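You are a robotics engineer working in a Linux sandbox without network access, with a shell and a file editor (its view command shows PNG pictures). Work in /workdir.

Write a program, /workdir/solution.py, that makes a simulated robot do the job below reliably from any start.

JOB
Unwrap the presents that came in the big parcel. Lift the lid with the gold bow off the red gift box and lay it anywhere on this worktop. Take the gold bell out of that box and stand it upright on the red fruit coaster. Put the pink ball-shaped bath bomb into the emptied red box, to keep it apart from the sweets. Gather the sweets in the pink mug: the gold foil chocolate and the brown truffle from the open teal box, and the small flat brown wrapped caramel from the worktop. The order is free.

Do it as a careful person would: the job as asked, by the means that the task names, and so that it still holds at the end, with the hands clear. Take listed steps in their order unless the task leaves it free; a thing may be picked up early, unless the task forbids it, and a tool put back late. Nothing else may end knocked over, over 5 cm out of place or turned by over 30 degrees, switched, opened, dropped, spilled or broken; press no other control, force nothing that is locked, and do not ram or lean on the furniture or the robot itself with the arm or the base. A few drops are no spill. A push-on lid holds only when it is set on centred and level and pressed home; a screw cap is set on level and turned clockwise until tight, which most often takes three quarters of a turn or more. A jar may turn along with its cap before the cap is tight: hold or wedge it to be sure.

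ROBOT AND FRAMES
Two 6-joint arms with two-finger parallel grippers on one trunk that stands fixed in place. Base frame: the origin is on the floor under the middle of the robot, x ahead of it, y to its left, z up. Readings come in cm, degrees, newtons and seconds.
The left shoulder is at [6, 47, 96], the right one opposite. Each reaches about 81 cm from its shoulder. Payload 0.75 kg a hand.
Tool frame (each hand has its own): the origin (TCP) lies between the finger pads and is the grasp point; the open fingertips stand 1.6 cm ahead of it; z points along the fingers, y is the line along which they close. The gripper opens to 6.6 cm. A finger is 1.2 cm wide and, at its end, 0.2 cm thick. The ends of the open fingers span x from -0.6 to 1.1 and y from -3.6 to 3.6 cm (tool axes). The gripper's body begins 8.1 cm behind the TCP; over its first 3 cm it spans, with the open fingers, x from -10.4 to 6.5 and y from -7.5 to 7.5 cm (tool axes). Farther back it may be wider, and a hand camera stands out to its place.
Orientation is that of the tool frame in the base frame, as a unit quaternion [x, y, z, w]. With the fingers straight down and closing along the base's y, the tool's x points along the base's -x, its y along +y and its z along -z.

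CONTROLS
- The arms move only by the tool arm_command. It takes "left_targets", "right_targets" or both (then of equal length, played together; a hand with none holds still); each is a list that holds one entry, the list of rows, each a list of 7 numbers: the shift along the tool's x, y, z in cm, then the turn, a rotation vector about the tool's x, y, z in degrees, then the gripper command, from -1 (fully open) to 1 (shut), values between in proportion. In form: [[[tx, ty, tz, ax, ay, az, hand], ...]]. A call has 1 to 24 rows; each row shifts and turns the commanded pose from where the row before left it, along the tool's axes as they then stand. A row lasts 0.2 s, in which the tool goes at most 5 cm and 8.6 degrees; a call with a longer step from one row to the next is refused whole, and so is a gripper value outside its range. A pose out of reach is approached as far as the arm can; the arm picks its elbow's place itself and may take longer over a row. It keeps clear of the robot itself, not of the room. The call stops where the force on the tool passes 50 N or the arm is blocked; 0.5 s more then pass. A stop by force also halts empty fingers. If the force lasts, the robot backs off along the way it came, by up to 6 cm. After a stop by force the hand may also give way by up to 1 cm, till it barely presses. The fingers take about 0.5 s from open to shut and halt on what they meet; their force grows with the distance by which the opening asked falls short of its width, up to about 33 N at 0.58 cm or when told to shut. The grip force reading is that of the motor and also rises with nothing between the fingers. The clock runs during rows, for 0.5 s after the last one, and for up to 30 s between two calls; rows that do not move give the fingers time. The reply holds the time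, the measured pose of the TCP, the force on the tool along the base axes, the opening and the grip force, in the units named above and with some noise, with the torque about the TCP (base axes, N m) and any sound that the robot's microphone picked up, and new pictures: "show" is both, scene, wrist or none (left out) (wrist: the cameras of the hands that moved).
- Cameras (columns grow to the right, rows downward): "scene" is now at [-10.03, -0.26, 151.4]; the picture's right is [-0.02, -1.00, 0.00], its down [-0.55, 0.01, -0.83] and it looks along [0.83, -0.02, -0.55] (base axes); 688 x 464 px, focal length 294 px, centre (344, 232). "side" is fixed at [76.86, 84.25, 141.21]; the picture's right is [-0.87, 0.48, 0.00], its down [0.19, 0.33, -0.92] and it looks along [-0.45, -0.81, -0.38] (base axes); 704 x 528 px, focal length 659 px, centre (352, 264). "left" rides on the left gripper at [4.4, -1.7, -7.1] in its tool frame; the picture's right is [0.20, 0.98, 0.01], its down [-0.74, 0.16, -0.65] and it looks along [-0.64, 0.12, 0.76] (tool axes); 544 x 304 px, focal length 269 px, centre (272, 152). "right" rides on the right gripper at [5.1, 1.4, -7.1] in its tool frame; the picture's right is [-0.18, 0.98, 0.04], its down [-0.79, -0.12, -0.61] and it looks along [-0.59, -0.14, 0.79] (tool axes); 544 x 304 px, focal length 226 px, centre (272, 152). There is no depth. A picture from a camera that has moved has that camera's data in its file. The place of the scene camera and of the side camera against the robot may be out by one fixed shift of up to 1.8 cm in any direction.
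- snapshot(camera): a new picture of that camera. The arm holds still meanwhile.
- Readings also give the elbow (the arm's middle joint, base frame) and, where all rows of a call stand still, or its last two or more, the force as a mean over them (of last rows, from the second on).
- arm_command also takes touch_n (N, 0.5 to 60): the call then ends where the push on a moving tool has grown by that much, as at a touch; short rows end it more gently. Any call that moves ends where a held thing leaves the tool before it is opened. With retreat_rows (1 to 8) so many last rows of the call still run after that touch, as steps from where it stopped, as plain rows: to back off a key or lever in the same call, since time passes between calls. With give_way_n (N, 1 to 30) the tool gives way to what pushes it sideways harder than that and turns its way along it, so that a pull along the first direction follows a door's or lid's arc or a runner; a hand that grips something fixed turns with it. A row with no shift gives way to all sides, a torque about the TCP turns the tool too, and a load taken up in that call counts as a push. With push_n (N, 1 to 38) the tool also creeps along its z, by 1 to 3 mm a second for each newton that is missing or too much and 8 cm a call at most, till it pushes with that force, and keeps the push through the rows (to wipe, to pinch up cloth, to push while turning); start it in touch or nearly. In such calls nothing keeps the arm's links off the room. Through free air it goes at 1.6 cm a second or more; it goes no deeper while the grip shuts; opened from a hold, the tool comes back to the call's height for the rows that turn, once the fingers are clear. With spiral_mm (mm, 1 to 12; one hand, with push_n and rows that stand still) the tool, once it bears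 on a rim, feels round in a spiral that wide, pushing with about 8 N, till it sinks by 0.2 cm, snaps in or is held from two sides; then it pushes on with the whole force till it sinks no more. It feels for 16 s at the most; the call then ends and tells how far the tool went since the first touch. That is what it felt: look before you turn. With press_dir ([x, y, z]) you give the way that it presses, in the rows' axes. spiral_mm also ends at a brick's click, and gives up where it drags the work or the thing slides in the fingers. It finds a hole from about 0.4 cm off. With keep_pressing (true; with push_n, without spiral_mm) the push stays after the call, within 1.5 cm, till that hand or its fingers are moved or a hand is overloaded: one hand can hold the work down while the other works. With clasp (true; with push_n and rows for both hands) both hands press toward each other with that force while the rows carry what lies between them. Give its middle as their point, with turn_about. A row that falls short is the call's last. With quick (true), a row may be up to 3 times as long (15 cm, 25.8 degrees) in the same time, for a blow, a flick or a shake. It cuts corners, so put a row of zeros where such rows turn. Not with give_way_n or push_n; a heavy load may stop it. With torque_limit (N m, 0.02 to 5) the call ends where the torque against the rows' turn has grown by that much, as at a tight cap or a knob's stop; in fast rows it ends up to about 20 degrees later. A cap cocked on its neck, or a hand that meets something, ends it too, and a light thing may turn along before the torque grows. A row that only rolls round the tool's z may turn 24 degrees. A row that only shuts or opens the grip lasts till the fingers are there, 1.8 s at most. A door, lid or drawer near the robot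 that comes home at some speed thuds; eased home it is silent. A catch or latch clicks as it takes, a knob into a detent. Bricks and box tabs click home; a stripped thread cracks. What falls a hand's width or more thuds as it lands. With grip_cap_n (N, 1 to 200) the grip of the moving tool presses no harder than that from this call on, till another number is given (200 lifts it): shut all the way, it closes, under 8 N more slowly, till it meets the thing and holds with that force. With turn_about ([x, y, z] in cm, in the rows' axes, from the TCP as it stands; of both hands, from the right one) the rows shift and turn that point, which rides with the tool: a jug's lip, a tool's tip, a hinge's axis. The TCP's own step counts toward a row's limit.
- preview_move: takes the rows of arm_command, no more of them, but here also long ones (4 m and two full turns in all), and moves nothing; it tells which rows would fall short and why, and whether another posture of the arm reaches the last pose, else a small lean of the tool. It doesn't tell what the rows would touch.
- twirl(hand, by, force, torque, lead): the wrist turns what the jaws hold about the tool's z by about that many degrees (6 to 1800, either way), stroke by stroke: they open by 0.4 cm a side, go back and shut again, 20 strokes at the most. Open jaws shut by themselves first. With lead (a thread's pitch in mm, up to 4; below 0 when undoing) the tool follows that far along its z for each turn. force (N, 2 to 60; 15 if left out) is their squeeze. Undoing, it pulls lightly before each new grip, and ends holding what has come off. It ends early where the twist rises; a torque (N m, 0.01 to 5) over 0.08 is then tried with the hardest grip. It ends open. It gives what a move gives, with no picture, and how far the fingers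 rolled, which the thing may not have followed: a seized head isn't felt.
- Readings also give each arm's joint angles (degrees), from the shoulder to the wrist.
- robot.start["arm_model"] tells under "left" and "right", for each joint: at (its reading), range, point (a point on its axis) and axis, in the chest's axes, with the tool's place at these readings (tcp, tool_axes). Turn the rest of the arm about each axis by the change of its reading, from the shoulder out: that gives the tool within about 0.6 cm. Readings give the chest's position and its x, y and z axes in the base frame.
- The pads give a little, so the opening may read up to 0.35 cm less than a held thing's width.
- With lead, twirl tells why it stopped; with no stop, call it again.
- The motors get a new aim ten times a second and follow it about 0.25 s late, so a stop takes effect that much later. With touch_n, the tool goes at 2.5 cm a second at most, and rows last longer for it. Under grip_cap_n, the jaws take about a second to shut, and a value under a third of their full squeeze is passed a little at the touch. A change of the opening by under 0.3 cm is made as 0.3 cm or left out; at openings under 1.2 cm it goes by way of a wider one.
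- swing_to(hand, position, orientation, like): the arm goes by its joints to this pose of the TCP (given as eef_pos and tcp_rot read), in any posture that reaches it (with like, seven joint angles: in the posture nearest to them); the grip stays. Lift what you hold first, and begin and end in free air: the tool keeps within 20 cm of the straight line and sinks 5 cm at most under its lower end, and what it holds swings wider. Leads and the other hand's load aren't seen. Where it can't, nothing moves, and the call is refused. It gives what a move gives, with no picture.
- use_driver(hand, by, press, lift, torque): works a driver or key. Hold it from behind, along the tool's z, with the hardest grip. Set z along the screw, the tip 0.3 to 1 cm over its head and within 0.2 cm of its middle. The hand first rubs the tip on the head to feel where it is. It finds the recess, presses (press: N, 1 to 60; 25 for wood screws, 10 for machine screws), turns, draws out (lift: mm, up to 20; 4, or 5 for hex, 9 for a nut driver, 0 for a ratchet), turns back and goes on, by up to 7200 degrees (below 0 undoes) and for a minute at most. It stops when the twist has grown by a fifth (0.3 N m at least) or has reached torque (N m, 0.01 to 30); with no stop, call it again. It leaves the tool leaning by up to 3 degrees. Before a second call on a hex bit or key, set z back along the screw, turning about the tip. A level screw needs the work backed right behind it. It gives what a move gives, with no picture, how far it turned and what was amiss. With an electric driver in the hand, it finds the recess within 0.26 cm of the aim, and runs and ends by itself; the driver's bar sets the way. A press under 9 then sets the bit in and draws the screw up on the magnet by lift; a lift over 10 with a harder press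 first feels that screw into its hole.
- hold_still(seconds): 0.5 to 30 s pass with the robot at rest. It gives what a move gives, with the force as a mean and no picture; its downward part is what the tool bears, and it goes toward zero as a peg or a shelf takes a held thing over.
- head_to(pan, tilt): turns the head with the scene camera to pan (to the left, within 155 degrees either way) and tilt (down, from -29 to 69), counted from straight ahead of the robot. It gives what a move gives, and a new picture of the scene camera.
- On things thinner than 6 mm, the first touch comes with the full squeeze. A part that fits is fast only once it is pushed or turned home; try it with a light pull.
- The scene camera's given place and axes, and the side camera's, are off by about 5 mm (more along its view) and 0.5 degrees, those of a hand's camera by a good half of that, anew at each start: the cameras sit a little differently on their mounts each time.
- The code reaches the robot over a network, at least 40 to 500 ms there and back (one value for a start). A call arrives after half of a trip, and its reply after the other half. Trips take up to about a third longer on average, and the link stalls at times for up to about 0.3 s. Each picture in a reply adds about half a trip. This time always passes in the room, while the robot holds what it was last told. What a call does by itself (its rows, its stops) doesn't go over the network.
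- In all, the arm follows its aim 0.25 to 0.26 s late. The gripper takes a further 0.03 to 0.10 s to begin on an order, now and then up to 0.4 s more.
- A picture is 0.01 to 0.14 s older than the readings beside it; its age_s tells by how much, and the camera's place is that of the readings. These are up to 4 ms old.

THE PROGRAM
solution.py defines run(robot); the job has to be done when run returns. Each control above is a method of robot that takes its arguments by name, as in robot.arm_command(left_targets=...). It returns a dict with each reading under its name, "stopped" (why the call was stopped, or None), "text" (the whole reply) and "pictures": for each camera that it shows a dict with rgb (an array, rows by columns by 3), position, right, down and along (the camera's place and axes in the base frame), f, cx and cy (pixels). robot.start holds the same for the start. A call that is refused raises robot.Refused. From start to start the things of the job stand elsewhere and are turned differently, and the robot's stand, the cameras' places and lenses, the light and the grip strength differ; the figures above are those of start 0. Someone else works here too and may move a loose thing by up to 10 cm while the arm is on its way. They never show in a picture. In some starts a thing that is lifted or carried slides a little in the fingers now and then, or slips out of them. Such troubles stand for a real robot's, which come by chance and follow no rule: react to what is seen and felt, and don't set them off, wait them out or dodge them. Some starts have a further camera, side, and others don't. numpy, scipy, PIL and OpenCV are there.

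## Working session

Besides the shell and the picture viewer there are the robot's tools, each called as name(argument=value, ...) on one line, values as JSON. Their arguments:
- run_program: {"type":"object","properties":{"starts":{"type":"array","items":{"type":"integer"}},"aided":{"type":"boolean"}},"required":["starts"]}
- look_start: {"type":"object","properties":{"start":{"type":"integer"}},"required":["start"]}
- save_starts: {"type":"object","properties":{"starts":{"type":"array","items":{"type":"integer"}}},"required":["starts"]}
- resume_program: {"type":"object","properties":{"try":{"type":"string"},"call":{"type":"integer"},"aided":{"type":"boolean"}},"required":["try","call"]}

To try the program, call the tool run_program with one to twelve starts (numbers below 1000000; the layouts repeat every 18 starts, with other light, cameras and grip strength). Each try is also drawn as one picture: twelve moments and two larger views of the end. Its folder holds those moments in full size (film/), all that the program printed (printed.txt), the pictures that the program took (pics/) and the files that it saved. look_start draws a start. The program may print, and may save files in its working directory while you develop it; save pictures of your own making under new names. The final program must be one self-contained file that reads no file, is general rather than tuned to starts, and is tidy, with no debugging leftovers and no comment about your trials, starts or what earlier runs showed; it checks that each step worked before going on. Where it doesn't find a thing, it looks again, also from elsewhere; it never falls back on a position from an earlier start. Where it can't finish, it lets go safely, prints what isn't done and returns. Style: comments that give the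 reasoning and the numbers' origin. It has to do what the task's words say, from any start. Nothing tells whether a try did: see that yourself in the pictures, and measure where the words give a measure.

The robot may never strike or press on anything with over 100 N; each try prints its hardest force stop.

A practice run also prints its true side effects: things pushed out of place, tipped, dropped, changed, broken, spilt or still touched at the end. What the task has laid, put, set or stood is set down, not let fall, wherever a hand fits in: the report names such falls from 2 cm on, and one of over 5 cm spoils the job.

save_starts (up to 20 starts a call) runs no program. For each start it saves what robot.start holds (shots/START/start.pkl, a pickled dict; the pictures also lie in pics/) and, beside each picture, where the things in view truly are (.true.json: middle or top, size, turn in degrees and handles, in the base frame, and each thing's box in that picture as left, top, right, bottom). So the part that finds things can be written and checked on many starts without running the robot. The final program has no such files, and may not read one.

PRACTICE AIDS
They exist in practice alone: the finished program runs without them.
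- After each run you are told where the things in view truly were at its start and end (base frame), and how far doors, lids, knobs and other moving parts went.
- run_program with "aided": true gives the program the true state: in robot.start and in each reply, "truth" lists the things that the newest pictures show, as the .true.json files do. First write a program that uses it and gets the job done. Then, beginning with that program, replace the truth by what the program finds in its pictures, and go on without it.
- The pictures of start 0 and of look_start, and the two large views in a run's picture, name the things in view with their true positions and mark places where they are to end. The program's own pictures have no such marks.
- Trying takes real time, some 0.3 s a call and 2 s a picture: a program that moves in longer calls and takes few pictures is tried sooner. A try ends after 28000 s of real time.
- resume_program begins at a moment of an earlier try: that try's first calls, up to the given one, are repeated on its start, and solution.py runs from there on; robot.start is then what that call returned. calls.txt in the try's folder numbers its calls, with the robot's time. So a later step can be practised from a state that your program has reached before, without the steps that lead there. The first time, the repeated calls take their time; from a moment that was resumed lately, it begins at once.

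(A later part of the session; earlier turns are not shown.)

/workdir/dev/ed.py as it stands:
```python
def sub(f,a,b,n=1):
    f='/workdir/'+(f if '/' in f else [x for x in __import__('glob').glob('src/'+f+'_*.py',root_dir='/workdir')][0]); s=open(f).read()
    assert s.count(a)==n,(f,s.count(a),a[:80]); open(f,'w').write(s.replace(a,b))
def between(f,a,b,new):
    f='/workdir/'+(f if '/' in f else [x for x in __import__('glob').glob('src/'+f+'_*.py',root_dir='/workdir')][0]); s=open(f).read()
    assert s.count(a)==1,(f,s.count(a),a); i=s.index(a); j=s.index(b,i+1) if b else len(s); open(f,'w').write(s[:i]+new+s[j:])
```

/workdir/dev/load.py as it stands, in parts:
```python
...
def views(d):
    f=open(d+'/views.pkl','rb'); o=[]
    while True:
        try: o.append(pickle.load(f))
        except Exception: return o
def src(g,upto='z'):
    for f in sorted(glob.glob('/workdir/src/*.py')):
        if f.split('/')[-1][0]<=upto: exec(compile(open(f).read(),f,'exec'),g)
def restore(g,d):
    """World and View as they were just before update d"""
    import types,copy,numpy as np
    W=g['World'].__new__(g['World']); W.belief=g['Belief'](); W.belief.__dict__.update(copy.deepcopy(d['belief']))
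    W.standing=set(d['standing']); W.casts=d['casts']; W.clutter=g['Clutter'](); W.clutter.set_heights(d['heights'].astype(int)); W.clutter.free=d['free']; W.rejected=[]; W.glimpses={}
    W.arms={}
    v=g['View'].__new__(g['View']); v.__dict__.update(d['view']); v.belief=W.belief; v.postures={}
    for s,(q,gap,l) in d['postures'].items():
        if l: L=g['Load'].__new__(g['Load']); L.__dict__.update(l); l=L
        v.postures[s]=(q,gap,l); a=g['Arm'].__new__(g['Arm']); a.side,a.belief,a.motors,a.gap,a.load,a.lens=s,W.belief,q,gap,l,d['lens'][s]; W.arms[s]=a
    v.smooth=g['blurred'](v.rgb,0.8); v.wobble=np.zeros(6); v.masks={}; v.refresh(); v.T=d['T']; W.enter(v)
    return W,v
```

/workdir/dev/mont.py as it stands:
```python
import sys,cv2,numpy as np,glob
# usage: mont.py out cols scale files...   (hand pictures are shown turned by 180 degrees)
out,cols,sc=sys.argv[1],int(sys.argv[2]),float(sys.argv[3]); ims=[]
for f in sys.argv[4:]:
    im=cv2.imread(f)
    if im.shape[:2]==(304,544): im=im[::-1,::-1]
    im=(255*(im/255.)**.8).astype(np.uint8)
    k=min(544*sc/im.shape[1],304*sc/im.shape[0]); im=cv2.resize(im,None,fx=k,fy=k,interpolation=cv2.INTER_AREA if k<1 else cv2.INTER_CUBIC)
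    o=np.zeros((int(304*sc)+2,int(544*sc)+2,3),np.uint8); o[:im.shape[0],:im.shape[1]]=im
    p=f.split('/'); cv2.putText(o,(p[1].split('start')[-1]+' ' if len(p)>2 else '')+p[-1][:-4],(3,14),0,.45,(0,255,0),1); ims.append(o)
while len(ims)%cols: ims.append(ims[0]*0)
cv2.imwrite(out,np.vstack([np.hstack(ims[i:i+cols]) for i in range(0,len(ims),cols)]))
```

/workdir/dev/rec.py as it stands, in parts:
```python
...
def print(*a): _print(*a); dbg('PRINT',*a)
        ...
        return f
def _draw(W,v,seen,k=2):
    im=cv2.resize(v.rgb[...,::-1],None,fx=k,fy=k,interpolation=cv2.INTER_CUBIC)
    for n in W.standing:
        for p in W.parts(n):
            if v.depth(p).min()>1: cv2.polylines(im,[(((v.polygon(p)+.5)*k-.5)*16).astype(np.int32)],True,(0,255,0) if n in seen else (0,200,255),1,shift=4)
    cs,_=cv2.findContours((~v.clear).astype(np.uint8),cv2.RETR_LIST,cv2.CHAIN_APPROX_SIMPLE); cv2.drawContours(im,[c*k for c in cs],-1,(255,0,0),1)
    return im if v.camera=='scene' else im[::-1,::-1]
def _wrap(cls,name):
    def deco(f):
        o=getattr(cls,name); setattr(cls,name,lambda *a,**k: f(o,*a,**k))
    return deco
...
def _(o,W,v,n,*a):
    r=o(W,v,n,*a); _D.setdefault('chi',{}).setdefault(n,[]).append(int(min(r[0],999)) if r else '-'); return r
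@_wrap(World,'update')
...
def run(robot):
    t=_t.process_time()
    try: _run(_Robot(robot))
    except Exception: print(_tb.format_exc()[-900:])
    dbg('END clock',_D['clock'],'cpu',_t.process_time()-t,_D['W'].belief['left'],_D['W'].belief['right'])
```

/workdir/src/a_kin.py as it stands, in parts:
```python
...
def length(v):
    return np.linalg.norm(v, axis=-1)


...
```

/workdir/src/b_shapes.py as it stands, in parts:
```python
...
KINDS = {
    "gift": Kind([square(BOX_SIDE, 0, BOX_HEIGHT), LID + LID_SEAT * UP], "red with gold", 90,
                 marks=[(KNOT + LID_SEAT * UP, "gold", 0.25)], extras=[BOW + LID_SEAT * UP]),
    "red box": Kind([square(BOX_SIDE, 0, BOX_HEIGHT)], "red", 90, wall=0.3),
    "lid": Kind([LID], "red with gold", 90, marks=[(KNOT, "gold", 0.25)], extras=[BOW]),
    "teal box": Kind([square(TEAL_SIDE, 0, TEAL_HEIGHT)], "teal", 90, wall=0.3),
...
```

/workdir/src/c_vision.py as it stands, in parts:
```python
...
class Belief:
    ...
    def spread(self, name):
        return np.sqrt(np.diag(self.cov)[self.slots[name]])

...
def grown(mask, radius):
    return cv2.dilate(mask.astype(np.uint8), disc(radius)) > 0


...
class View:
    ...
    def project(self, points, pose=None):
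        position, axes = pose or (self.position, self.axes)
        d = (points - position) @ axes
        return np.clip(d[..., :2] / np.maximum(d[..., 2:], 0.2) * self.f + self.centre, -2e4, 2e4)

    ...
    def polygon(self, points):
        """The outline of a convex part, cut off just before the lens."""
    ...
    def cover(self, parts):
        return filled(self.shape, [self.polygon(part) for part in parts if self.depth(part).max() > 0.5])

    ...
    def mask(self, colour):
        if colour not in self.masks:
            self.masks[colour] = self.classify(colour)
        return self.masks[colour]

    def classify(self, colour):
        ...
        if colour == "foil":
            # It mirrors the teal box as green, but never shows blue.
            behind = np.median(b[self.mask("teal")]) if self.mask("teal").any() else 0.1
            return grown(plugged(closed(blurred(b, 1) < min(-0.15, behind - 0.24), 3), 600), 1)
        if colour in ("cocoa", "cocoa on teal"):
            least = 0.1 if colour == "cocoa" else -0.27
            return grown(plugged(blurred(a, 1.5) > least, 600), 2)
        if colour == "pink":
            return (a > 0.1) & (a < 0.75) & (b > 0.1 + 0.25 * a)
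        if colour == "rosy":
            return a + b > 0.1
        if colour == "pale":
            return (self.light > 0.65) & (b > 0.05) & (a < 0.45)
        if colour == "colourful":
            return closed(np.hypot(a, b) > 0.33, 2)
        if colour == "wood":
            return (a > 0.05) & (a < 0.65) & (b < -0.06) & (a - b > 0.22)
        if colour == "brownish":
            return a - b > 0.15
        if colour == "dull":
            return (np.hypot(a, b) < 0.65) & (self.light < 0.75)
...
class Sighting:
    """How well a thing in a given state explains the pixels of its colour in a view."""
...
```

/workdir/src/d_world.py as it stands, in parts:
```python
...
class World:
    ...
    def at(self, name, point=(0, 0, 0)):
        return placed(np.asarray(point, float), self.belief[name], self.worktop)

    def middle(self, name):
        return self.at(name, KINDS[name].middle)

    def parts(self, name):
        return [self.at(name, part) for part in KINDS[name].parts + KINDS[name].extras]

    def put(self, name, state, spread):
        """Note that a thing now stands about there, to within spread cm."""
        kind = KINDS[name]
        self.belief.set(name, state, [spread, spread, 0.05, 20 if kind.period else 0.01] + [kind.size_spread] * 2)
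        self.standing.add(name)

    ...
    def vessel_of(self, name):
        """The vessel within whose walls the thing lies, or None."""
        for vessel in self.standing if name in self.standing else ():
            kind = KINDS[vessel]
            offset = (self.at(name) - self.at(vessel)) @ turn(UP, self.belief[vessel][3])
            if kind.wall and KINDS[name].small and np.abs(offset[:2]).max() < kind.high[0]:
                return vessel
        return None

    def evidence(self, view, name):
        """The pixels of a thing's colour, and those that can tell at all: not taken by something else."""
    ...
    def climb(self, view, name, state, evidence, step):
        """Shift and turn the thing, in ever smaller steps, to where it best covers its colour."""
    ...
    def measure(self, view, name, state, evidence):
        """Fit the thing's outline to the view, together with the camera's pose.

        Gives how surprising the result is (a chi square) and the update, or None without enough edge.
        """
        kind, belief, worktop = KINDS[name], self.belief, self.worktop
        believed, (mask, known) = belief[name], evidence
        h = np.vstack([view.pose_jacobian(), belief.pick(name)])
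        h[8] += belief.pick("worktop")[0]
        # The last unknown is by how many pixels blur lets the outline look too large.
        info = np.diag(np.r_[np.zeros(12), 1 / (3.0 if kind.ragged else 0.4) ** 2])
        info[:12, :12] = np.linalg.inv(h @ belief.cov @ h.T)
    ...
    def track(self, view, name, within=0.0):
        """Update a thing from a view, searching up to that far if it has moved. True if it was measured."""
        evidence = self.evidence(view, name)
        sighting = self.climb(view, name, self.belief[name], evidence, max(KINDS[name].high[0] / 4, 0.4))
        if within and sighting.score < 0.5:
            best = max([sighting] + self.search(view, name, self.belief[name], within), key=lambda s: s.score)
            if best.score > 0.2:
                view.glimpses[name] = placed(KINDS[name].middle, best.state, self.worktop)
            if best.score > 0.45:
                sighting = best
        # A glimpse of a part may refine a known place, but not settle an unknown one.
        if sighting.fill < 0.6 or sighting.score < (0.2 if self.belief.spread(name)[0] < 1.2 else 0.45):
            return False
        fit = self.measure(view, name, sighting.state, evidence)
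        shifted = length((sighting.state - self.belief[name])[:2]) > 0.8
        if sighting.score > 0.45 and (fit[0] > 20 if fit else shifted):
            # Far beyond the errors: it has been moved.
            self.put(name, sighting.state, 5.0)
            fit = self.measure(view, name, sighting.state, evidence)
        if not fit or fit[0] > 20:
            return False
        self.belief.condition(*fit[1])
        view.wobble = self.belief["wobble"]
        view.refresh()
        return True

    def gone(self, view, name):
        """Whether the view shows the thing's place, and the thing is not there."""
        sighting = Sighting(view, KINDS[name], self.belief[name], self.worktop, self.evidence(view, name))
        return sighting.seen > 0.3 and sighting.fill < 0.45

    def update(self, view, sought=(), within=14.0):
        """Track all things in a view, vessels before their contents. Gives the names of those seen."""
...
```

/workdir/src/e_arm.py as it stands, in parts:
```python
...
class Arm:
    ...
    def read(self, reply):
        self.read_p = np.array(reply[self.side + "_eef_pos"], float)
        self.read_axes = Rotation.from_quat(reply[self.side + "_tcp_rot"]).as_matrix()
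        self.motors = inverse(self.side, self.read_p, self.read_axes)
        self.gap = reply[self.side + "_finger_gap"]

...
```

run_program(starts=[0,1,2,3,5,6], aided=true)

```text
start 0: the program ran to its end; ended at 113 s after 61 calls; force stops 0; side effects: none; picture: runs/013_start0/film.png
truly, at the start (base frame, cm): box lid middle [45.7, -4.2, 101.0], turned -82.0 degrees; fruit coaster middle [62.4, 4.2, 91.6], turned 60.0 degrees; wrapped caramel middle [44.5, 35.5, 92.3], turned 161.0 degrees; mug middle [55.1, 23.5, 96.1], turned -103.0 degrees; foil chocolate middle [43.2, 14.6, 92.7], turned -76.0 degrees; chocolate truffle middle [44.4, 10.8, 92.9], turned -76.0 degrees; bath bomb middle [43.9, -38.2, 94.4], turned 148.0 degrees; gift box middle [45.7, -4.2, 96.2], turned -82.0 degrees; front packing tape middle [56.7, -24.9, 99.9], turned -90.0 degrees; mug middle [61.4, 38.8, 96.3], turned -110.0 degrees; gift box middle [43.8, 12.7, 94.5], turned -76.0 degrees
truly, at the end (base frame, cm): box lid middle [45.7, -4.2, 101.0], turned -82.0 degrees; fruit coaster middle [62.4, 4.2, 91.6], turned 60.0 degrees; wrapped caramel middle [44.5, 35.5, 92.3], turned 161.0 degrees; mug middle [55.1, 23.5, 96.1], turned -103.0 degrees; chocolate truffle middle [56.8, 25.6, 93.2], turned -19.0 degrees; bath bomb middle [43.9, -38.2, 94.4], turned 148.0 degrees; gift box middle [45.7, -4.2, 96.2], turned -82.0 degrees; mug middle [61.4, 38.8, 96.3], turned -110.0 degrees; gift box middle [43.8, 12.7, 94.5], turned -76.0 degrees; ribbon middle [74.2, 31.4, 91.5]; bag of sugar middle [36.9, -62.0, 98.4], turned -180.0 degrees; pitcher middle [85.4, 10.7, 101.0], turned -91.0 degrees; marker pen middle [62.5, -5.0, 92.3], turned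 -100.0 degrees; top kitchen chest drawer middle [57.8, 4.9, 78.2], slid to 0.0 (shut 0.0, open 58.5); marker cap middle [67.6, -6.0, 92.2], turned -100.0 degrees; slotted wooden block middle [90.9, 31.5, 99.4], turned -90.0 degrees
truly, parts that move: top kitchen chest drawer slides from 0 (shut) to 585 (open) mm: 0 at the start, 0 to 0 on the way, 0 at the end; second kitchen chest drawer slides from 0 (shut) to 585 (open) mm: 0 at the start, 0 to 0 on the way, 0 at the end
Traceback (most recent call last):
  File "solution.py", line 1705, in run
    try: _run(_Robot(robot))
         ~~~~^^^^^^^^^^^^^^^
  File "solution.py", line 1614, in run
    Job(robot).work()
    ~~~~~~~~~~~~~~~^^
  File "solution.py", line 1606, in work
    if not self.carry_out(errand):
           ~~~~~~~~~~~~~~^^^^^^^^
  File "solution.py", line 1592, in carry_out
    self.check(errand)
    ~~~~~~~~~~^^^^^^^^
  File "solution.py", line 1577, in check
    world.update(self.look(world.at("mug", (0, 0, 5)), 21), ["mug"], 0)
    ~~~~~~~~~~~~^^^^^^^^^^^^^^^^^^^^^^^^^^^^^^^^^^^^^^^^^^^^^^^^^^^^^^^
  File "solution.py", line 1653, in <lambda>
    o=getattr(cls,name); setattr(cls,name,lambda *a,**k: f(o,*a,**k))
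                                                         ~^^^^^^^^^^
TypeError: _() takes from 3 to 4 positional arguments but 5 were given

start 1: the program ran to its end; ended at 367 s after 167 calls; force stops 0; side effects: none; picture: runs/013_start1/film.png
truly, at the start (base frame, cm): box lid middle [43.7, -0.3, 101.1], turned -103.0 degrees; fruit coaster middle [64.0, 25.5, 91.7], turned 22.0 degrees; wrapped caramel middle [36.2, 27.3, 92.4], turned 84.0 degrees; mug middle [39.0, 38.2, 96.2], turned -173.0 degrees; foil chocolate middle [39.4, 19.5, 92.8], turned -100.0 degrees; chocolate truffle middle [39.0, 15.5, 93.0], turned -100.0 degrees; bath bomb middle [44.2, -31.6, 94.4], turned 177.0 degrees; gift box middle [43.7, -0.4, 96.3], turned -103.0 degrees; tumbler middle [44.1, -60.0, 96.4], turned 135.0 degrees; gift box middle [39.2, 17.5, 94.6], turned -100.0 degrees; wooden star middle [49.6, -71.1, 92.3], turned -83.0 degrees; front packing tape middle [58.5, -19.0, 100.0], turned -83.0 degrees
truly, at the end (base frame, cm): box lid middle [43.7, -0.3, 101.1], turned -103.0 degrees; fruit coaster middle [64.0, 25.5, 91.7], turned 22.0 degrees; wrapped caramel middle [36.2, 27.3, 92.4], turned 84.0 degrees; mug middle [31.9, 35.7, 96.2], turned -173.0 degrees; foil chocolate middle [33.7, 36.2, 93.1], turned -120.0 degrees; chocolate truffle middle [39.0, 15.5, 93.0], turned -100.0 degrees; bath bomb middle [44.2, -31.6, 94.4], turned 177.0 degrees; gift box middle [43.7, -0.4, 96.3], turned -103.0 degrees; gift box middle [39.2, 17.5, 94.6], turned -100.0 degrees; mug middle [55.8, 44.8, 96.4], turned -103.0 degrees; tumbler middle [44.1, -60.0, 96.4], turned 135.0 degrees; ribbon middle [69.3, 39.0, 91.6]; wooden star middle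 [49.6, -71.1, 92.3], turned -83.0 degrees; front packing tape middle [58.5, -19.0, 100.0], turned -83.0 degrees
truly, parts that move: top kitchen chest drawer slides from 0 (shut) to 585 (open) mm: 0 at the start, 0 to 0 on the way, 0 at the end; second kitchen chest drawer slides from 0 (shut) to 585 (open) mm: 0 at the start, 0 to 0 on the way, 0 at the end
truffle: the truffle is no longer where it was
truffle: the truffle is no longer where it was
truffle: the truffle is no longer where it was
truffle: the truffle is no longer where it was
truffle: the truffle is no longer where it was
truffle: the truffle is no longer where it was
not done: truffle
Traceback (most recent call last):
  File "solution.py", line 1705, in run
    try: _run(_Robot(robot))
         ~~~~^^^^^^^^^^^^^^^
  File "solution.py", line 1614, in run
    Job(robot).work()
    ~~~~~~~~~~~~~~~^^
  File "solution.py", line 1606, in work
    if not self.carry_out(errand):
           ~~~~~~~~~~~~~~^^^^^^^^
  File "solution.py", line 1592, in carry_out
    self.check(errand)
    ~~~~~~~~~~^^^^^^^^
  File "solution.py", line 1577, in check
    world.update(self.look(world.at("mug", (0, 0, 5)), 21), ["mug"], 0)
    ~~~~~~~~~~~~^^^^^^^^^^^^^^^^^^^^^^^^^^^^^^^^^^^^^^^^^^^^^^^^^^^^^^^
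  File "solution.py", line 1653, in <lambda>
    o=getattr(cls,name); setattr(cls,name,lambda *a,**k: f(o,*a,**k))
                                                         ~^^^^^^^^^^
TypeError: _() takes from 3 to 4 positional arguments but 5 were given

start 2: the program ran to its end; ended at 105 s after 62 calls; force stops 0; side effects: none; picture: runs/013_start2/film.png
truly, at the start (base frame, cm): box lid middle [40.3, 3.0, 99.9], turned -76.0 degrees; fruit coaster middle [59.7, 14.1, 90.5], turned 25.0 degrees; wrapped caramel middle [38.0, 46.3, 91.3], turned -3.0 degrees; mug middle [55.2, 28.5, 95.1], turned -2.0 degrees; foil chocolate middle [38.9, 22.9, 91.6], turned -75.0 degrees; chocolate truffle middle [40.2, 19.1, 91.8], turned -75.0 degrees; bath bomb middle [30.3, -34.7, 93.0], turned 89.0 degrees; gift box middle [40.3, 3.0, 95.2], turned -76.0 degrees; gift box middle [39.5, 21.0, 93.4], turned -75.0 degrees; wooden star middle [39.1, -68.4, 91.1], turned -88.0 degrees; front packing tape middle [52.7, -17.3, 98.8], turned -88.0 degrees; big parcel middle [68.6, -46.8, 98.8], turned -88.0 degrees; marker pen middle [58.0, 2.7, 91.2], turned -98.0 degrees
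truly, at the end (base frame, cm): box lid middle [40.3, 3.0, 99.9], turned -76.0 degrees; fruit coaster middle [59.7, 14.1, 90.5], turned 25.0 degrees; wrapped caramel middle [38.0, 46.3, 91.3], turned -3.0 degrees; mug middle [55.2, 28.5, 95.1], turned -2.0 degrees; foil chocolate middle [38.9, 22.9, 91.6], turned -75.0 degrees; chocolate truffle middle [54.2, 30.2, 92.1], turned -66.0 degrees; bath bomb middle [30.3, -34.7, 93.0], turned 89.0 degrees; gift box middle [40.3, 3.0, 95.2], turned -76.0 degrees; gift box middle [39.5, 21.0, 93.4], turned -75.0 degrees; soap cap middle [74.2, 27.7, 111.6], turned -171.0 degrees; mug middle [55.7, 46.5, 95.2], turned -108.0 degrees; dish soap bottle middle [74.2, 27.7, 101.0], turned -171.0 degrees; ribbon middle [68.7, 39.5, 90.5]; marker pen middle [58.0, 2.7, 91.2], turned -98.0 degrees; marker cap middle [63.1, 1.9, 91.1], turned -98.0 degrees; top kitchen chest drawer middle [53.0, 12.5, 77.1], slid to 0.0 (shut 0.0, open 58.5)
truly, parts that move: top kitchen chest drawer slides from 0 (shut) to 585 (open) mm: 0 at the start, 0 to 0 on the way, 0 at the end; second kitchen chest drawer slides from 0 (shut) to 585 (open) mm: 0 at the start, 0 to 0 on the way, 0 at the end
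Traceback (most recent call last):
  File "solution.py", line 1705, in run
    try: _run(_Robot(robot))
         ~~~~^^^^^^^^^^^^^^^
  File "solution.py", line 1614, in run
    Job(robot).work()
    ~~~~~~~~~~~~~~~^^
  File "solution.py", line 1606, in work
    if not self.carry_out(errand):
           ~~~~~~~~~~~~~~^^^^^^^^
  File "solution.py", line 1592, in carry_out
    self.check(errand)
    ~~~~~~~~~~^^^^^^^^
  File "solution.py", line 1577, in check
    world.update(self.look(world.at("mug", (0, 0, 5)), 21), ["mug"], 0)
    ~~~~~~~~~~~~^^^^^^^^^^^^^^^^^^^^^^^^^^^^^^^^^^^^^^^^^^^^^^^^^^^^^^^
  File "solution.py", line 1653, in <lambda>
    o=getattr(cls,name); setattr(cls,name,lambda *a,**k: f(o,*a,**k))
                                                         ~^^^^^^^^^^
TypeError: _() takes from 3 to 4 positional arguments but 5 were given

start 3: the program ran to its end; ended at 788 s after 382 calls; force stops 0; side effects: none; picture: runs/013_start3/film.png
truly, at the start (base frame, cm): box lid middle [51.9, 13.5, 100.7], turned -78.0 degrees; fruit coaster middle [68.6, 30.4, 91.3], turned 165.0 degrees; wrapped caramel middle [41.3, 48.7, 92.0], turned -98.0 degrees; mug middle [57.4, 43.8, 95.8], turned -92.0 degrees; foil chocolate middle [47.7, 33.4, 92.4], turned -89.0 degrees; chocolate truffle middle [48.0, 29.4, 92.6], turned -89.0 degrees; bath bomb middle [53.5, -20.2, 94.0], turned 52.0 degrees; gift box middle [51.9, 13.4, 95.9], turned -78.0 degrees; lid middle [52.0, -44.4, 103.1], turned 94.0 degrees; cocoa tin middle [52.0, -44.4, 97.4], turned 94.0 degrees; gift box middle [47.8, 31.4, 94.2], turned -89.0 degrees; wooden star middle [54.8, -57.8, 91.9], turned -84.0 degrees
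truly, at the end (base frame, cm): box lid middle [49.9, -6.1, 93.2], turned -65.0 degrees; bell ornament middle [68.5, 30.6, 95.6], turned -95.0 degrees; fruit coaster middle [68.6, 30.4, 91.3], turned 165.0 degrees; wrapped caramel middle [41.3, 48.7, 92.0], turned -98.0 degrees; mug middle [58.5, 38.4, 95.8], turned -92.0 degrees; foil chocolate middle [47.7, 33.4, 92.4], turned -89.0 degrees; chocolate truffle middle [48.0, 29.4, 92.6], turned -89.0 degrees; bath bomb middle [53.5, -20.2, 94.0], turned 52.0 degrees; gift box middle [52.1, 13.3, 95.9], turned -91.0 degrees; lid middle [35.7, 67.9, 106.4], turned 42.0 degrees; lid middle [52.0, -44.4, 103.1], turned 94.0 degrees; coffee jar middle [35.7, 67.9, 99.2], turned 42.0 degrees; cocoa tin middle [52.0, -44.4, 97.4], turned 94.0 degrees; tumbler middle [50.3, 60.4, 95.8], turned 152.0 degrees; gift box middle [47.8, 31.4, 94.2], turned -89.0 degrees; wooden star middle [54.8, -57.8, 91.9], turned -84.0 degrees
truly, parts that move: top kitchen chest drawer slides from 0 (shut) to 585 (open) mm: 0 at the start, 0 to 0 on the way, 0 at the end
truffle: the mug was not found
not done: truffle
foil chocolate: the mug was not found
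not done: foil chocolate
caramel: the mug was not found
not done: caramel
bath bomb: the bath bomb is no longer where it was
bath bomb: the bath bomb is no longer where it was
bath bomb: the bath bomb is no longer where it was
bath bomb: the bath bomb is no longer where it was
bath bomb: the bath bomb is no longer where it was
bath bomb: the bath bomb is no longer where it was
not done: bath bomb

start 5: the program ran to its end; ended at 127 s after 64 calls; force stops 0; side effects: none; picture: runs/013_start5/film.png
truly, at the start (base frame, cm): box lid middle [44.2, -21.7, 101.3], turned -96.0 degrees; fruit coaster middle [66.7, -5.6, 91.8], turned -17.0 degrees; wrapped caramel middle [52.1, 19.0, 92.6], turned -180.0 degrees; mug middle [53.5, 6.3, 96.4], turned 176.0 degrees; foil chocolate middle [44.4, -1.0, 92.9], turned -79.0 degrees; chocolate truffle middle [45.4, -4.9, 93.2], turned -79.0 degrees; bath bomb middle [36.8, -66.2, 94.4], turned -100.0 degrees; gift box middle [44.2, -21.7, 96.5], turned -96.0 degrees; front packing tape middle [52.5, -42.7, 100.2], turned -97.0 degrees; top packing tape middle [67.5, -44.5, 108.6], turned -97.0 degrees; gift box middle [44.9, -2.9, 94.8], turned -79.0 degrees; marker pen middle [60.7, -23.7, 92.5], turned -107.0 degrees
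truly, at the end (base frame, cm): box lid middle [44.2, -21.7, 101.3], turned -96.0 degrees; fruit coaster middle [66.7, -5.6, 91.8], turned -17.0 degrees; wrapped caramel middle [52.1, 19.0, 92.6], turned -180.0 degrees; mug middle [53.5, 6.3, 96.4], turned 176.0 degrees; foil chocolate middle [44.4, -1.0, 92.9], turned -79.0 degrees; chocolate truffle middle [54.7, 5.5, 93.5], turned -137.0 degrees; bath bomb middle [36.8, -66.2, 94.4], turned -100.0 degrees; gift box middle [44.2, -21.7, 96.5], turned -96.0 degrees; gift box middle [44.9, -2.9, 94.8], turned -79.0 degrees; mug middle [65.1, 19.9, 96.6], turned -117.0 degrees; ribbon middle [76.8, 11.0, 91.8]; front packing tape middle [52.5, -42.7, 100.2], turned -97.0 degrees; lid middle [28.1, -79.5, 114.8], turned 121.0 degrees; marker pen middle [60.7, -23.7, 92.5], turned -107.0 degrees; top kitchen chest drawer middle [57.3, -13.3, 78.4], slid to 0.0 (shut 0.0, open 58.5); juice carton middle [28.1, -79.5, 103.3], turned 121.0 degrees
truly, parts that move: top kitchen chest drawer slides from 0 (shut) to 585 (open) mm: 0 at the start, 0 to 0 on the way, 0 at the end; second kitchen chest drawer slides from 0 (shut) to 585 (open) mm: 0 at the start, 0 to 0 on the way, 0 at the end
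Traceback (most recent call last):
  File "solution.py", line 1705, in run
    try: _run(_Robot(robot))
         ~~~~^^^^^^^^^^^^^^^
  File "solution.py", line 1614, in run
    Job(robot).work()
    ~~~~~~~~~~~~~~~^^
  File "solution.py", line 1606, in work
    if not self.carry_out(errand):
           ~~~~~~~~~~~~~~^^^^^^^^
  File "solution.py", line 1592, in carry_out
    self.check(errand)
    ~~~~~~~~~~^^^^^^^^
  File "solution.py", line 1577, in check
    world.update(self.look(world.at("mug", (0, 0, 5)), 21), ["mug"], 0)
    ~~~~~~~~~~~~^^^^^^^^^^^^^^^^^^^^^^^^^^^^^^^^^^^^^^^^^^^^^^^^^^^^^^^
  File "solution.py", line 1653, in <lambda>
    o=getattr(cls,name); setattr(cls,name,lambda *a,**k: f(o,*a,**k))
                                                         ~^^^^^^^^^^
TypeError: _() takes from 3 to 4 positional arguments but 5 were given

start 6: the program ran to its end; ended at 110 s after 61 calls; force stops 0; side effects: none; picture: runs/013_start6/film.png
truly, at the start (base frame, cm): box lid middle [47.4, 11.7, 99.6], turned -88.0 degrees; fruit coaster middle [63.5, 21.7, 90.2], turned -87.0 degrees; wrapped caramel middle [41.8, 45.5, 91.0], turned -81.0 degrees; mug middle [52.7, 54.8, 94.8], turned 81.0 degrees; foil chocolate middle [49.2, 33.1, 91.3], turned -92.0 degrees; chocolate truffle middle [49.3, 29.2, 91.5], turned -92.0 degrees; bath bomb middle [41.6, -29.0, 92.7], turned -173.0 degrees; gift box middle [47.4, 11.6, 94.9], turned -88.0 degrees; wooden star middle [35.8, -57.6, 90.9], turned -96.0 degrees; gift box middle [49.2, 31.2, 93.1], turned -92.0 degrees; teaspoon middle [34.7, -72.3, 90.4], turned -96.0 degrees; big parcel middle [68.8, -40.4, 98.5], turned -96.0 degrees
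truly, at the end (base frame, cm): box lid middle [47.4, 11.7, 99.6], turned -88.0 degrees; fruit coaster middle [63.5, 21.7, 90.2], turned -87.0 degrees; wrapped caramel middle [41.8, 45.5, 91.0], turned -81.0 degrees; mug middle [52.7, 54.8, 94.8], turned 81.0 degrees; chocolate truffle middle [53.0, 52.9, 91.9], turned -141.0 degrees; bath bomb middle [41.6, -29.0, 92.7], turned -173.0 degrees; gift box middle [47.4, 11.6, 94.9], turned -88.0 degrees; mug middle [69.1, 53.8, 95.0], turned -116.0 degrees; tumbler middle [62.5, 38.8, 94.6], turned 166.0 degrees; gift box middle [49.2, 31.2, 93.1], turned -92.0 degrees; wooden star middle [35.8, -57.6, 90.9], turned -96.0 degrees; teaspoon middle [34.7, -72.3, 90.4], turned -96.0 degrees; big parcel middle [68.8, -40.4, 98.5], turned -96.0 degrees; plastic cup middle [76.8, 77.2, 79.4], turned -59.0 degrees
truly, parts that move: glass cupboard light button slides from 0 (shut) to 2 (open) mm: -0 at the start, -0 to -0 on the way, -0 at the end; top kitchen chest drawer slides from 0 (shut) to 585 (open) mm: 0 at the start, 0 to 0 on the way, 0 at the end; second kitchen chest drawer slides from 0 (shut) to 585 (open) mm: 0 at the start, 0 to 0 on the way, 0 at the end
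Traceback (most recent call last):
  File "solution.py", line 1705, in run
    try: _run(_Robot(robot))
         ~~~~^^^^^^^^^^^^^^^
  File "solution.py", line 1614, in run
    Job(robot).work()
    ~~~~~~~~~~~~~~~^^
  File "solution.py", line 1606, in work
    if not self.carry_out(errand):
           ~~~~~~~~~~~~~~^^^^^^^^
  File "solution.py", line 1592, in carry_out
    self.check(errand)
    ~~~~~~~~~~^^^^^^^^
  File "solution.py", line 1577, in check
    world.update(self.look(world.at("mug", (0, 0, 5)), 21), ["mug"], 0)
    ~~~~~~~~~~~~^^^^^^^^^^^^^^^^^^^^^^^^^^^^^^^^^^^^^^^^^^^^^^^^^^^^^^^
  File "solution.py", line 1653, in <lambda>
    o=getattr(cls,name); setattr(cls,name,lambda *a,**k: f(o,*a,**k))
                                                         ~^^^^^^^^^^
TypeError: _() takes from 3 to 4 positional arguments but 5 were given
```

```bash
cd /workdir; sed -i 's/\["mug"\], 0)/["mug"], within=0)/' src/g_job.py; sed -i 's/print(_tb.format_exc()\[-900:\])/dbg(_tb.format_exc()); _print(_tb.format_exc()[-150:])/' dev/rec.py; cut -c1-170 runs/013_start1/out.txt | sed -n '7,17p'; grep -n "mug\[" runs/013_start1/out.txt | cut -c1-120 | tail -4; echo; cut -c1-170 runs/013_start3/out.txt | sed -n '1,16p'; grep -A5 -m1 "PLAN bomb" runs/013_start3/out.txt | cut -c1-170
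```

```text
 24 view21 l teal: TEAL0 CARA0 teal[ 0.15  0.04 -0.28]
 26 view22 l foil/teal: TEAL0 FOIL0 CARA0 teal[ 0.17  0.04 -0.31] foil[ 0.07 -0.01 -0.32]
 28 view23 l mug: teal- COAS1 cara- 
 30 view24 l mug: GIFT0 TEAL0 COAS1 
 33 view25 l mug: MUG-,0 COAS0 CARA0 mug[ 0.12 -0.06 -0.23]
 35 view26 l truf/teal: TEAL0 TRUF1 FOIL0 CARA0 truf[ 0.04  0.02 -0.26] teal[ 0.2   0.03 -0.25]
 35 PLAN sweet_grips left [-100.     2.3   -0.1] cost 4.67 p [39.  15.1 93.8] q [-43  22  84  -2  73  57] teal box:0.4
 37 view27 l truf/teal: GIFT0 TEAL0 TRUF0 FOIL0 truf[ 0.07  0.01 -0.25] teal[ 0.18  0.   -0.24]
 41   approach True (0,0,-1)(0,0,0) off [0.03 0.2  4.45]
 42 view28 l truf/teal: GIFT0 TEAL0 TRUF0 truf[ 0.05 -0.02 -0.24] teal[ 0.19 -0.01 -0.23]
 44   approach True (0,0,0)(0,2,-1) off [ 0.04 -0.07  2.07]
47:100 view45 l mug: MUG0 COAS0 CARA0 mug[ 0.03  0.05 -0.18]
56:117 view50 l mug: MUG0 COAS0 CARA0 mug[ 0.01  0.05 -0.18]
66:134 view55 l mug: MUG0 COAS0 CARA0 mug[ 0.01  0.06 -0.18]
78:156 view61 s mug: GIFT0 TEAL0 MUG0 COAS0 BATH0 mug[-0.    0.02 -0.18]

 22 cand gift [52.14 13.86  0.   11.64] [57.73 12.27  0.   -8.27]
 22 cand teal box [47.83 32.42  0.    0.  ]
 22 cand mug [61.31 44.65  0.    0.  ]
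 22 cand bath bomb [ 53.76 -21.     0.     0.  ] [ 51.13 -18.75   0.     0.  ]
 22 cand coaster [ 67.81  30.23   0.   -13.78]
 22 cand caramel [ 40.24  48.39   0.   -22.5 ] [63.02  1.78  0.   10.57]
 24 view21 l teal: TEAL0 COAS1 CARA0 teal[-0.88 -0.02  0.38]
 26 view22 l foil/teal: TEAL0 FOIL0 CARA0 teal[-0.87 -0.06  0.33] foil[-1.01 -0.13  0.36]
 28 view23 l mug:  
 30 view24 l mug:  
 33 view25 l mug: TEAL0 COAS0 FOIL0 CARA0 
 55 cand mug [57.45 40.    0.    0.  ]
 57 view26 l mug: COAS0 
 59 view27 l mug: TEAL0 COAS0 
 62 view28 l mug: TEAL0 COAS0 FOIL0 CARA0 
 84 cand mug [57.45 40.    0.    0.  ]
286 PLAN bomb_grips right [142.1  -1.7 -22. ] cost 0.12 p [ 52.2 -20.3  94.7] q [  27   23   82    9   54 -119] 
288 view62 r bath: LID0 BATH0 bath[-0.77 -0.25  0.18]
292   approach True (1,0,0)(1,1,4) off [-1.23 -1.33  3.8 ]
293 view63 r bath: LID0 
293 PRINT bath bomb: the bath bomb is no longer where it was
298 view64 l red : RED 0 TEAL0 COAS0 BELL1 red [-0.82 -0.05  0.17]
```

```bash
cd /workdir && a=runs/013_start1; b=runs/013_start3; python dev/mont.py /tmp/m.png 3 0.8 $a/v23.jpg $a/v24.jpg $a/v29.jpg $b/v23.jpg $b/v24.jpg $b/v26.jpg $b/v27.jpg $b/v62.jpg $b/v63.jpg; grep -n "cand mug" $a/out.txt
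```

```text
3: 22 cand mug [39.14 38.14  0.    0.  ]
```

View /tmp/m.png

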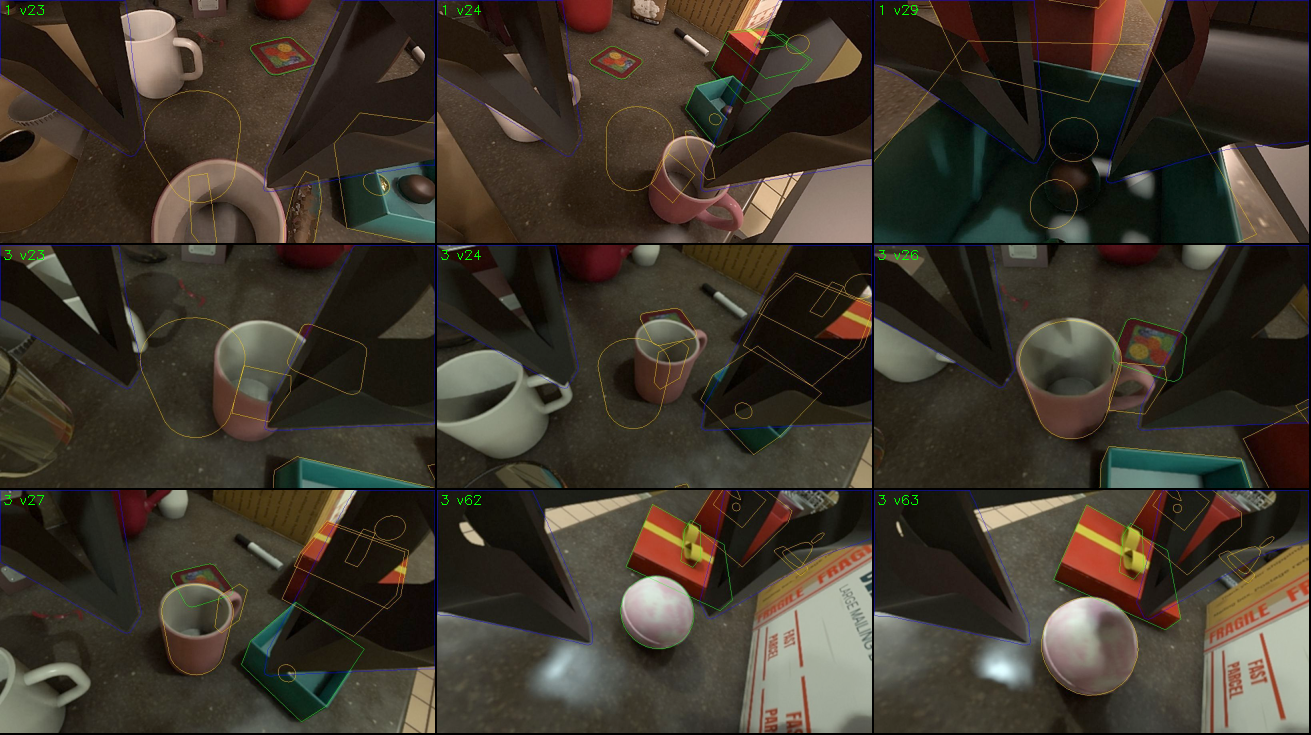

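```bash
cd /workdir && ls shots | wc -l; ls runs; sed -n 1,30p dev/off1.py; cat > /tmp/t.py <<'E'
import sys; sys.path.insert(0,'dev')
from load import *
src(globals()); np.set_printoptions(precision=2,suppress=True,linewidth=200)
for r,name,ns in (('013_start3','mug',(26,27,28)),('013_start3','bath bomb',(61,62,63)),('013_start1','truffle',(27,28,29)),('013_start1','mug',(45,)),('010_start0','mug',(22,))):
    V={d['n']:d for d in views('runs/'+r)}
    for n in ns:
        W,v=restore(globals(),V[n]); m=v.cover(W.parts(name)[:1]); core=~grown(~m,3)&v.clear; ring=grown(m,14)&~grown(v.cover(W.parts(name)),4)&v.clear
        if name=='mug': core&=~grown(v.cover([W.at(name,KINDS[name].hollow)]),3)
        F=np.dstack([v.redness,v.blueness,v.light])
        print(r,n,name,np.percentile(F[core],[10,50,90],axis=0).T.ravel(),'ring',np.percentile(F[ring],[10,50,90],axis=0).T.ravel(),np.exp(W.casts[v.camera]))
E
python /tmp/t.py
```

```text
38
002_start16
003_start16
003_start2
003_start9
004_start9
005_start16
005_start9
007_start0
007_start1
007_start10
007_start11
007_start12
007_start14
007_start3
007_start5
007_start7
007_start8
008_start0
009_start0
010_start0
010_start1
011_start1
012_start1
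013_start0
013_start1
013_start2
013_start3
013_start5
013_start6
import sys; sys.path.insert(0,'dev'); import load; load.src(globals(),'e')
import glob,pickle,time
np.set_printoptions(precision=2,suppress=True,linewidth=200)
def truths(T):
    o={}
    for n,k in (('gift','gift box'),('teal box','gift box2'),('mug','mug'),('coaster','fruit coaster'),('bath bomb','bath bomb'),('truffle','chocolate truffle'),('foil chocolate','foil chocolate'),('caramel','wrapped caramel')):
        if k in T:
            t=T[k]; c=np.array(t['centre'])
            if n=='mug': c=c-turn(UP,t['yaw'])@[1.9,0,0]
            o[n]=np.r_[c[:2],t['foot_top_z'][0],t['yaw']]
    return o
def setup(d):
    class R: start=pickle.load(open('shots/0/start.pkl','rb'))
    W=World(R); V=[]
    for v in load.views(d):
        for s,a in W.arms.items(): a.motors=inverse(s,SHOULDER[s]+[24,0,24],attitude(0))
        if v['read']:
            a=W.arms[v['cam']]; a.read_p,a.read_axes,a.gap=v['read']; a.motors=inverse(a.side,a.read_p,a.read_axes)
        V.append(View(v['cam'],v['pic'],W.belief,W.arms)); V[-1].tag=v['tag']
    for c in('scene','left','right'):
        vs=[v for v in V if v.camera==c and v.tag in('scene','survey')]; W.learn_cast(vs)
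        if c!='scene': W.learn_mount(vs)
    return W,V,truths(pickle.load(open(d+'/T.pkl','rb')))
def draw(W,v,k=2):
    im=cv2.resize(v.rgb[...,::-1],None,fx=k,fy=k,interpolation=cv2.INTER_CUBIC)
    for n in W.standing:
        for p in W.parts(n):
            if v.depth(p).min()>1: cv2.polylines(im,[(((v.polygon(p)+.5)*k-.5)*16).astype(np.int32)],True,(0,255,0),1,shift=4)
    cs,_=cv2.findContours((~v.clear).astype(np.uint8),cv2.RETR_LIST,cv2.CHAIN_APPROX_SIMPLE); cv2.drawContours(im,[c*k for c in cs],-1,(255,0,0),1)
    return im if v.camera=='scene' else im[::-1,::-1]
013_start3 26 mug [ 0.34  0.4   0.45  0.04  0.12  0.15 -0.01  0.13  0.25] ring [-0.03  0.03  0.2  -0.07 -0.01  0.07 -0.84 -0.37 -0.1 ] [48.66 44.86 33.11]
013_start3 27 mug [ 0.34  0.45  0.51 -0.09  0.08  0.18 -0.27  0.07  0.41] ring [-0.05  0.01  0.38 -0.22  0.    0.1  -1.4  -0.27  0.13] [48.66 44.86 33.11]
013_start3 28 mug [ 0.32  0.37  0.41  0.19  0.21  0.24 -0.14  0.31  0.58] ring [-0.04 -0.01  0.19 -0.06 -0.    0.05 -1.26 -0.21 -0.03] [48.66 44.86 33.11]
013_start3 61 bath bomb [-0.07  0.03  0.11  0.16  0.2   0.25  0.66  1.25  1.37] ring [-0.03 -0.    0.04 -0.07  0.02  0.06 -0.5  -0.01  0.18] [62.77 59.61 47.6 ]
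013_start3 62 bath bomb [-0.08  0.04  0.16  0.16  0.21  0.25  0.39  1.04  1.31] ring [-0.03  0.06  1.42 -0.97 -0.08  0.05 -1.56 -0.5   0.11] [62.77 59.61 47.6 ]
013_start3 63 bath bomb [-0.05  0.1   0.22  0.07  0.14  0.22  0.1   0.55  1.26] ring [-0.06  0.03  1.45 -0.92 -0.02  0.1  -1.62 -0.5   0.2 ] [62.77 59.61 47.6 ]
013_start1 27 truffle [-0.5   0.02  0.15 -0.18 -0.04  0.12 -1.39 -0.97 -0.25] ring [-1.31 -0.69 -0.31  0.02  0.1   0.25 -1.62 -1.07  0.94] [61.41 46.18 33.77]
013_start1 28 truffle [-0.6   0.06  0.2  -0.19 -0.06  0.06 -1.89 -1.5  -0.59] ring [-0.86 -0.6  -0.29 -0.1   0.01  0.24 -2.06 -1.58  0.42] [61.41 46.18 33.77]
013_start1 29 truffle [-0.64 -0.09  0.21 -0.17 -0.03  0.09 -2.01 -1.6  -0.61] ring [-0.82 -0.67 -0.43 -0.06  0.04  0.21 -2.25 -1.77 -0.66] [61.41 46.18 33.77]
013_start1 45 mug [0.32 0.38 0.48 0.2  0.31 0.34 0.1  0.63 0.85] ring [-0.02  0.01  0.12 -0.28 -0.01  0.03 -0.98 -0.05  0.14] [61.41 46.18 33.77]
010_start0 22 mug [0.34 0.42 0.51 0.13 0.32 0.38 0.13 0.63 1.09] ring [-0.01  0.03  0.19 -0.15 -0.    0.09 -1.06 -0.08  0.3 ] [47.14 34.93 27.67]
```

```bash
cd /workdir
PYTHONPATH=dev python - <<'E'
from ed import *
sub('b','7.6, -6.0','7.6, 6.5')
sub('c','return (a > 0.1) & (a < 0.75) & (b > 0.1 + 0.25 * a)','return (a > 0.15) & (a < 0.75) & (b > np.maximum(-0.05, a - 0.55)) & (a + b > 0.28)')
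sub('c','return (self.light > 0.65) & (b > 0.05) & (a < 0.45)','return (b > 0.04) & np.where(self.light > 0.65, a < 0.45, (a + b > 0.17) & (a < 0.3) & (self.light > -0.2))')
sub('dev/load.py','v.masks={};','v.masks={}; v.glimpses={};')
sub('d','''        shifted = length((sighting.state - self.belief[name])[:2]) > 0.8
        if sighting.score > 0.45 and (fit[0] > 20 if fit else shifted):
            # Far beyond the errors: it has been moved.
            self.put(name, sighting.state, 5.0)
            fit = self.measure(view, name, sighting.state, evidence)
        if not fit or fit[0] > 20:
            return False
''','''        before = self.belief.mean.copy(), self.belief.cov.copy()
        if fit[0] > 20 and sighting.score > 0.45:
            # Far beyond the errors: it has been moved.
            self.put(name, sighting.state, 5.0)
            fit = self.measure(view, name, sighting.state, evidence)
        if fit[0] > 20:
            self.belief.mean, self.belief.cov = before
            return False
''')
sub('d','''                return None
            points, edges, normals = points[good]''','''                return np.inf, None
            points, edges, normals = points[good]''')
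sub('d','''(a chi square) and the update, or None without enough edge.''','''(a chi square, infinite if it does not fit) and the update.''')
sub('d','sighting.seen > 0.3 and sighting.fill < 0.45','sighting.seen > 0.3 and sighting.fill < 0.35')
sub('dev/rec.py',"int(min(r[0],999)) if r else '-'","int(min(r[0],999)) if r[1] else '-'")
E
cat > dev/reg.py <<'E'
# offline regression: replay each recorded look with the belief it had; list misses and wrong finds
import sys,os; sys.path.insert(0,'/workdir/dev')
from load import *
src(globals()); np.set_printoptions(precision=1,suppress=True,linewidth=200)
exec('def _draw'+open('/workdir/dev/rec.py').read().split('def _draw')[1].split('def _wrap')[0])
os.system('rm -rf /tmp/reg; mkdir -p /tmp/reg'); tot={}
for r in sorted(sum([glob.glob('/workdir/runs/'+a) for a in sys.argv[1:]],[])):
    V=views(r); offs=[]; out=[]
    for d in V[18:]:
        b=d['belief']
        for n,k in(('teal box','teal box'),('gift','red box'),('coaster','coaster')):
            if n in d['standing'] and k in d['T']: offs.append(b['mean'][b['slots'][n]][:2]-d['T'][k][:2])
    if not offs: continue
    off=np.median(offs,0)
    for d in V:
        if isinstance(d['tag'],str) or not 0<len(d['tag'])<3 or d['n']<=20: continue
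        n=d['tag'][0]; k=n.replace('gift','red box')
        if k not in d['T'] or n not in d['standing']: continue
        W,v=restore(globals(),d); e0=length(W.at(n)[:2]-off-d['T'][k][:2]); seen=W.update(v,d['tag']); e1=length(W.at(n)[:2]-off-d['T'][k][:2])
        bad='WRONG' if n in seen and e1>0.6 else ('GONE' if W.gone(v,n) and e0<1 else 'miss') if n not in seen else ''
        tot.setdefault(n,[0,0])[0]+=1; tot[n][1]+=bool(bad)
        if bad:
            s=Sighting(v,KINDS[n],W.belief[n],W.worktop,W.evidence(v,n))
            out.append(f"{d['n']}{v.camera[0]}:{n[:4]} {bad} e{e0:.1f}>{e1:.1f} s{s.score:.2f} f{s.fill:.2f}"); im=_draw(W,v,seen).copy()
            os.makedirs(f"/tmp/reg/{r.split('/')[-1]}",exist_ok=True); cv2.imwrite(f"/tmp/reg/{r.split('/')[-1]}/v{d['n']}.jpg",im)
    print(r.split('/')[-1],'; '.join(out[:10]))
print(tot)
E
cat dev/mont.py; python dev/reg.py '013*'
```

```text
import sys,cv2,numpy as np,glob
# usage: mont.py out cols scale files...   (hand pictures are shown turned by 180 degrees)
out,cols,sc=sys.argv[1],int(sys.argv[2]),float(sys.argv[3]); ims=[]
for f in sys.argv[4:]:
    im=cv2.imread(f)
    if im.shape[:2]==(304,544): im=im[::-1,::-1]
    im=(255*(im/255.)**.8).astype(np.uint8)
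    k=min(544*sc/im.shape[1],304*sc/im.shape[0]); im=cv2.resize(im,None,fx=k,fy=k,interpolation=cv2.INTER_AREA if k<1 else cv2.INTER_CUBIC)
    o=np.zeros((int(304*sc)+2,int(544*sc)+2,3),np.uint8); o[:im.shape[0],:im.shape[1]]=im
    p=f.split('/'); cv2.putText(o,(p[1].split('start')[-1]+' ' if len(p)>2 else '')+p[-1][:-4],(3,14),0,.45,(0,255,0),1); ims.append(o)
while len(ims)%cols: ims.append(ims[0]*0)
cv2.imwrite(out,np.vstack([np.hstack(ims[i:i+cols]) for i in range(0,len(ims),cols)]))
013_start0 
013_start1 23l:mug miss e7.4>7.4 s-0.59 f0.02; 57l:foil miss e0.2>0.2 s-0.15 f1.00
013_start2 
013_start3 24l:mug miss e5.5>5.5 s-0.71 f0.10; 26l:mug miss e0.4>0.4 s0.28 f0.82; 27l:mug miss e0.4>0.4 s-0.00 f0.59; 28l:mug miss e0.4>0.4 s0.37 f0.89; 29l:mug miss e0.4>0.4 s0.30 f0.82; 30l:mug miss e0.4>0.4 s0.04 f0.60; 31l:mug miss e0.4>0.4 s0.39 f0.89; 32l:mug miss e0.3>0.3 s0.16 f0.77; 33l:mug miss e0.3>0.3 s-0.01 f0.60; 34l:mug miss e0.3>0.3 s0.33 f0.88
013_start5 25r:truf miss e0.2>0.2 s0.00 f0.00; 27r:truf miss e0.2>0.2 s-0.01 f0.14
013_start6 
{'teal box': [6, 0], 'foil chocolate': [10, 1], 'mug': [39, 20], 'truffle': [40, 2], 'gift': [4, 1], 'lid': [1, 0], 'coaster': [2, 0], 'bell': [5, 0], 'red box': [6, 0], 'bath bomb': [22, 0]}
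```

```bash
cd /workdir && cat > dev/mask.py <<'E'
# mask.py run:view:name ... -> /tmp/m.png, picture beside its evidence
import sys; sys.path.insert(0,'/workdir/dev')
from load import *
src(globals()); ims=[]; C={}
for a in sys.argv[1:]:
    r,n,name=a.split(':'); name=[k for k in KINDS if k.startswith(name)][0]
    if r not in C: C[r]={d['n']:d for d in views('/workdir/runs/'+r)}
    W,v=restore(globals(),C[r][int(n)]); m,k=W.evidence(v,name)
    s=W.climb(v,name,W.belief[name],(m,k),1.0); print(a,'score %.2f fill %.2f seen %.2f'%(s.score,s.fill,s.seen),(s.state-W.belief[name])[:2].round(1),'spread %.1f'%W.belief.spread(name)[0],'chi',W.measure(v,name,s.state,(m,k))[0])
    im=(255*(v.rgb[...,::-1]/255.)**.6).astype(np.uint8); e=np.dstack([m*255,(m&k)*255,~k*90]).astype(np.uint8)
    for p in W.parts(name):
        for x in(im,e): cv2.polylines(x,[v.polygon(p).round().astype(np.int32)],True,(0,255,0),1)
    c=v.project(W.middle(name)); w=int(np.clip(2.2*np.ptp(np.vstack([v.polygon(p) for p in W.parts(name)]),axis=0).max(),90,400))
    ims.append(np.vstack([cv2.resize(cv2.getRectSubPix(x,(w,w),tuple(map(float,c)))[::-1,::-1],(220,220)) for x in(im,e)]))
cv2.imwrite('/tmp/m.png',np.hstack(ims))
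E
sed -i 's/im=(255\*(v.rgb\[...,::-1\]\/255.)\*\*.6).astype(np.uint8);/im=np.ascontiguousarray((255*(v.rgb[...,::-1]\/255.)**.6).astype(np.uint8));/' dev/mask.py; python dev/mask.py 013_start3:26:mug 013_start3:27:mug 013_start1:57:foil 013_start1:29:truf 013_start5:25:truf 013_start5:27:truf
```

```text
013_start3:26:mug score 0.39 fill 0.80 seen 1.00 [-0.4  0. ] spread 3.0 chi 2.4043113515859202
013_start3:27:mug score 0.10 fill 0.59 seen 1.00 [-0.1  0.4] spread 3.0 chi 1.4627594777900104
013_start1:57:foil score -0.12 fill 1.00 seen 0.06 [0. 0.] spread 0.2 chi inf
013_start1:29:truf score 0.44 fill 0.66 seen 1.00 [ 0.4 -0.5] spread 0.2 chi 0.06010058627861524
013_start5:25:truf score 0.00 fill 0.00 seen 0.00 [0. 0.] spread 0.3 chi inf
013_start5:27:truf score -0.01 fill 0.00 seen 0.02 [0. 0.] spread 0.3 chi inf
```

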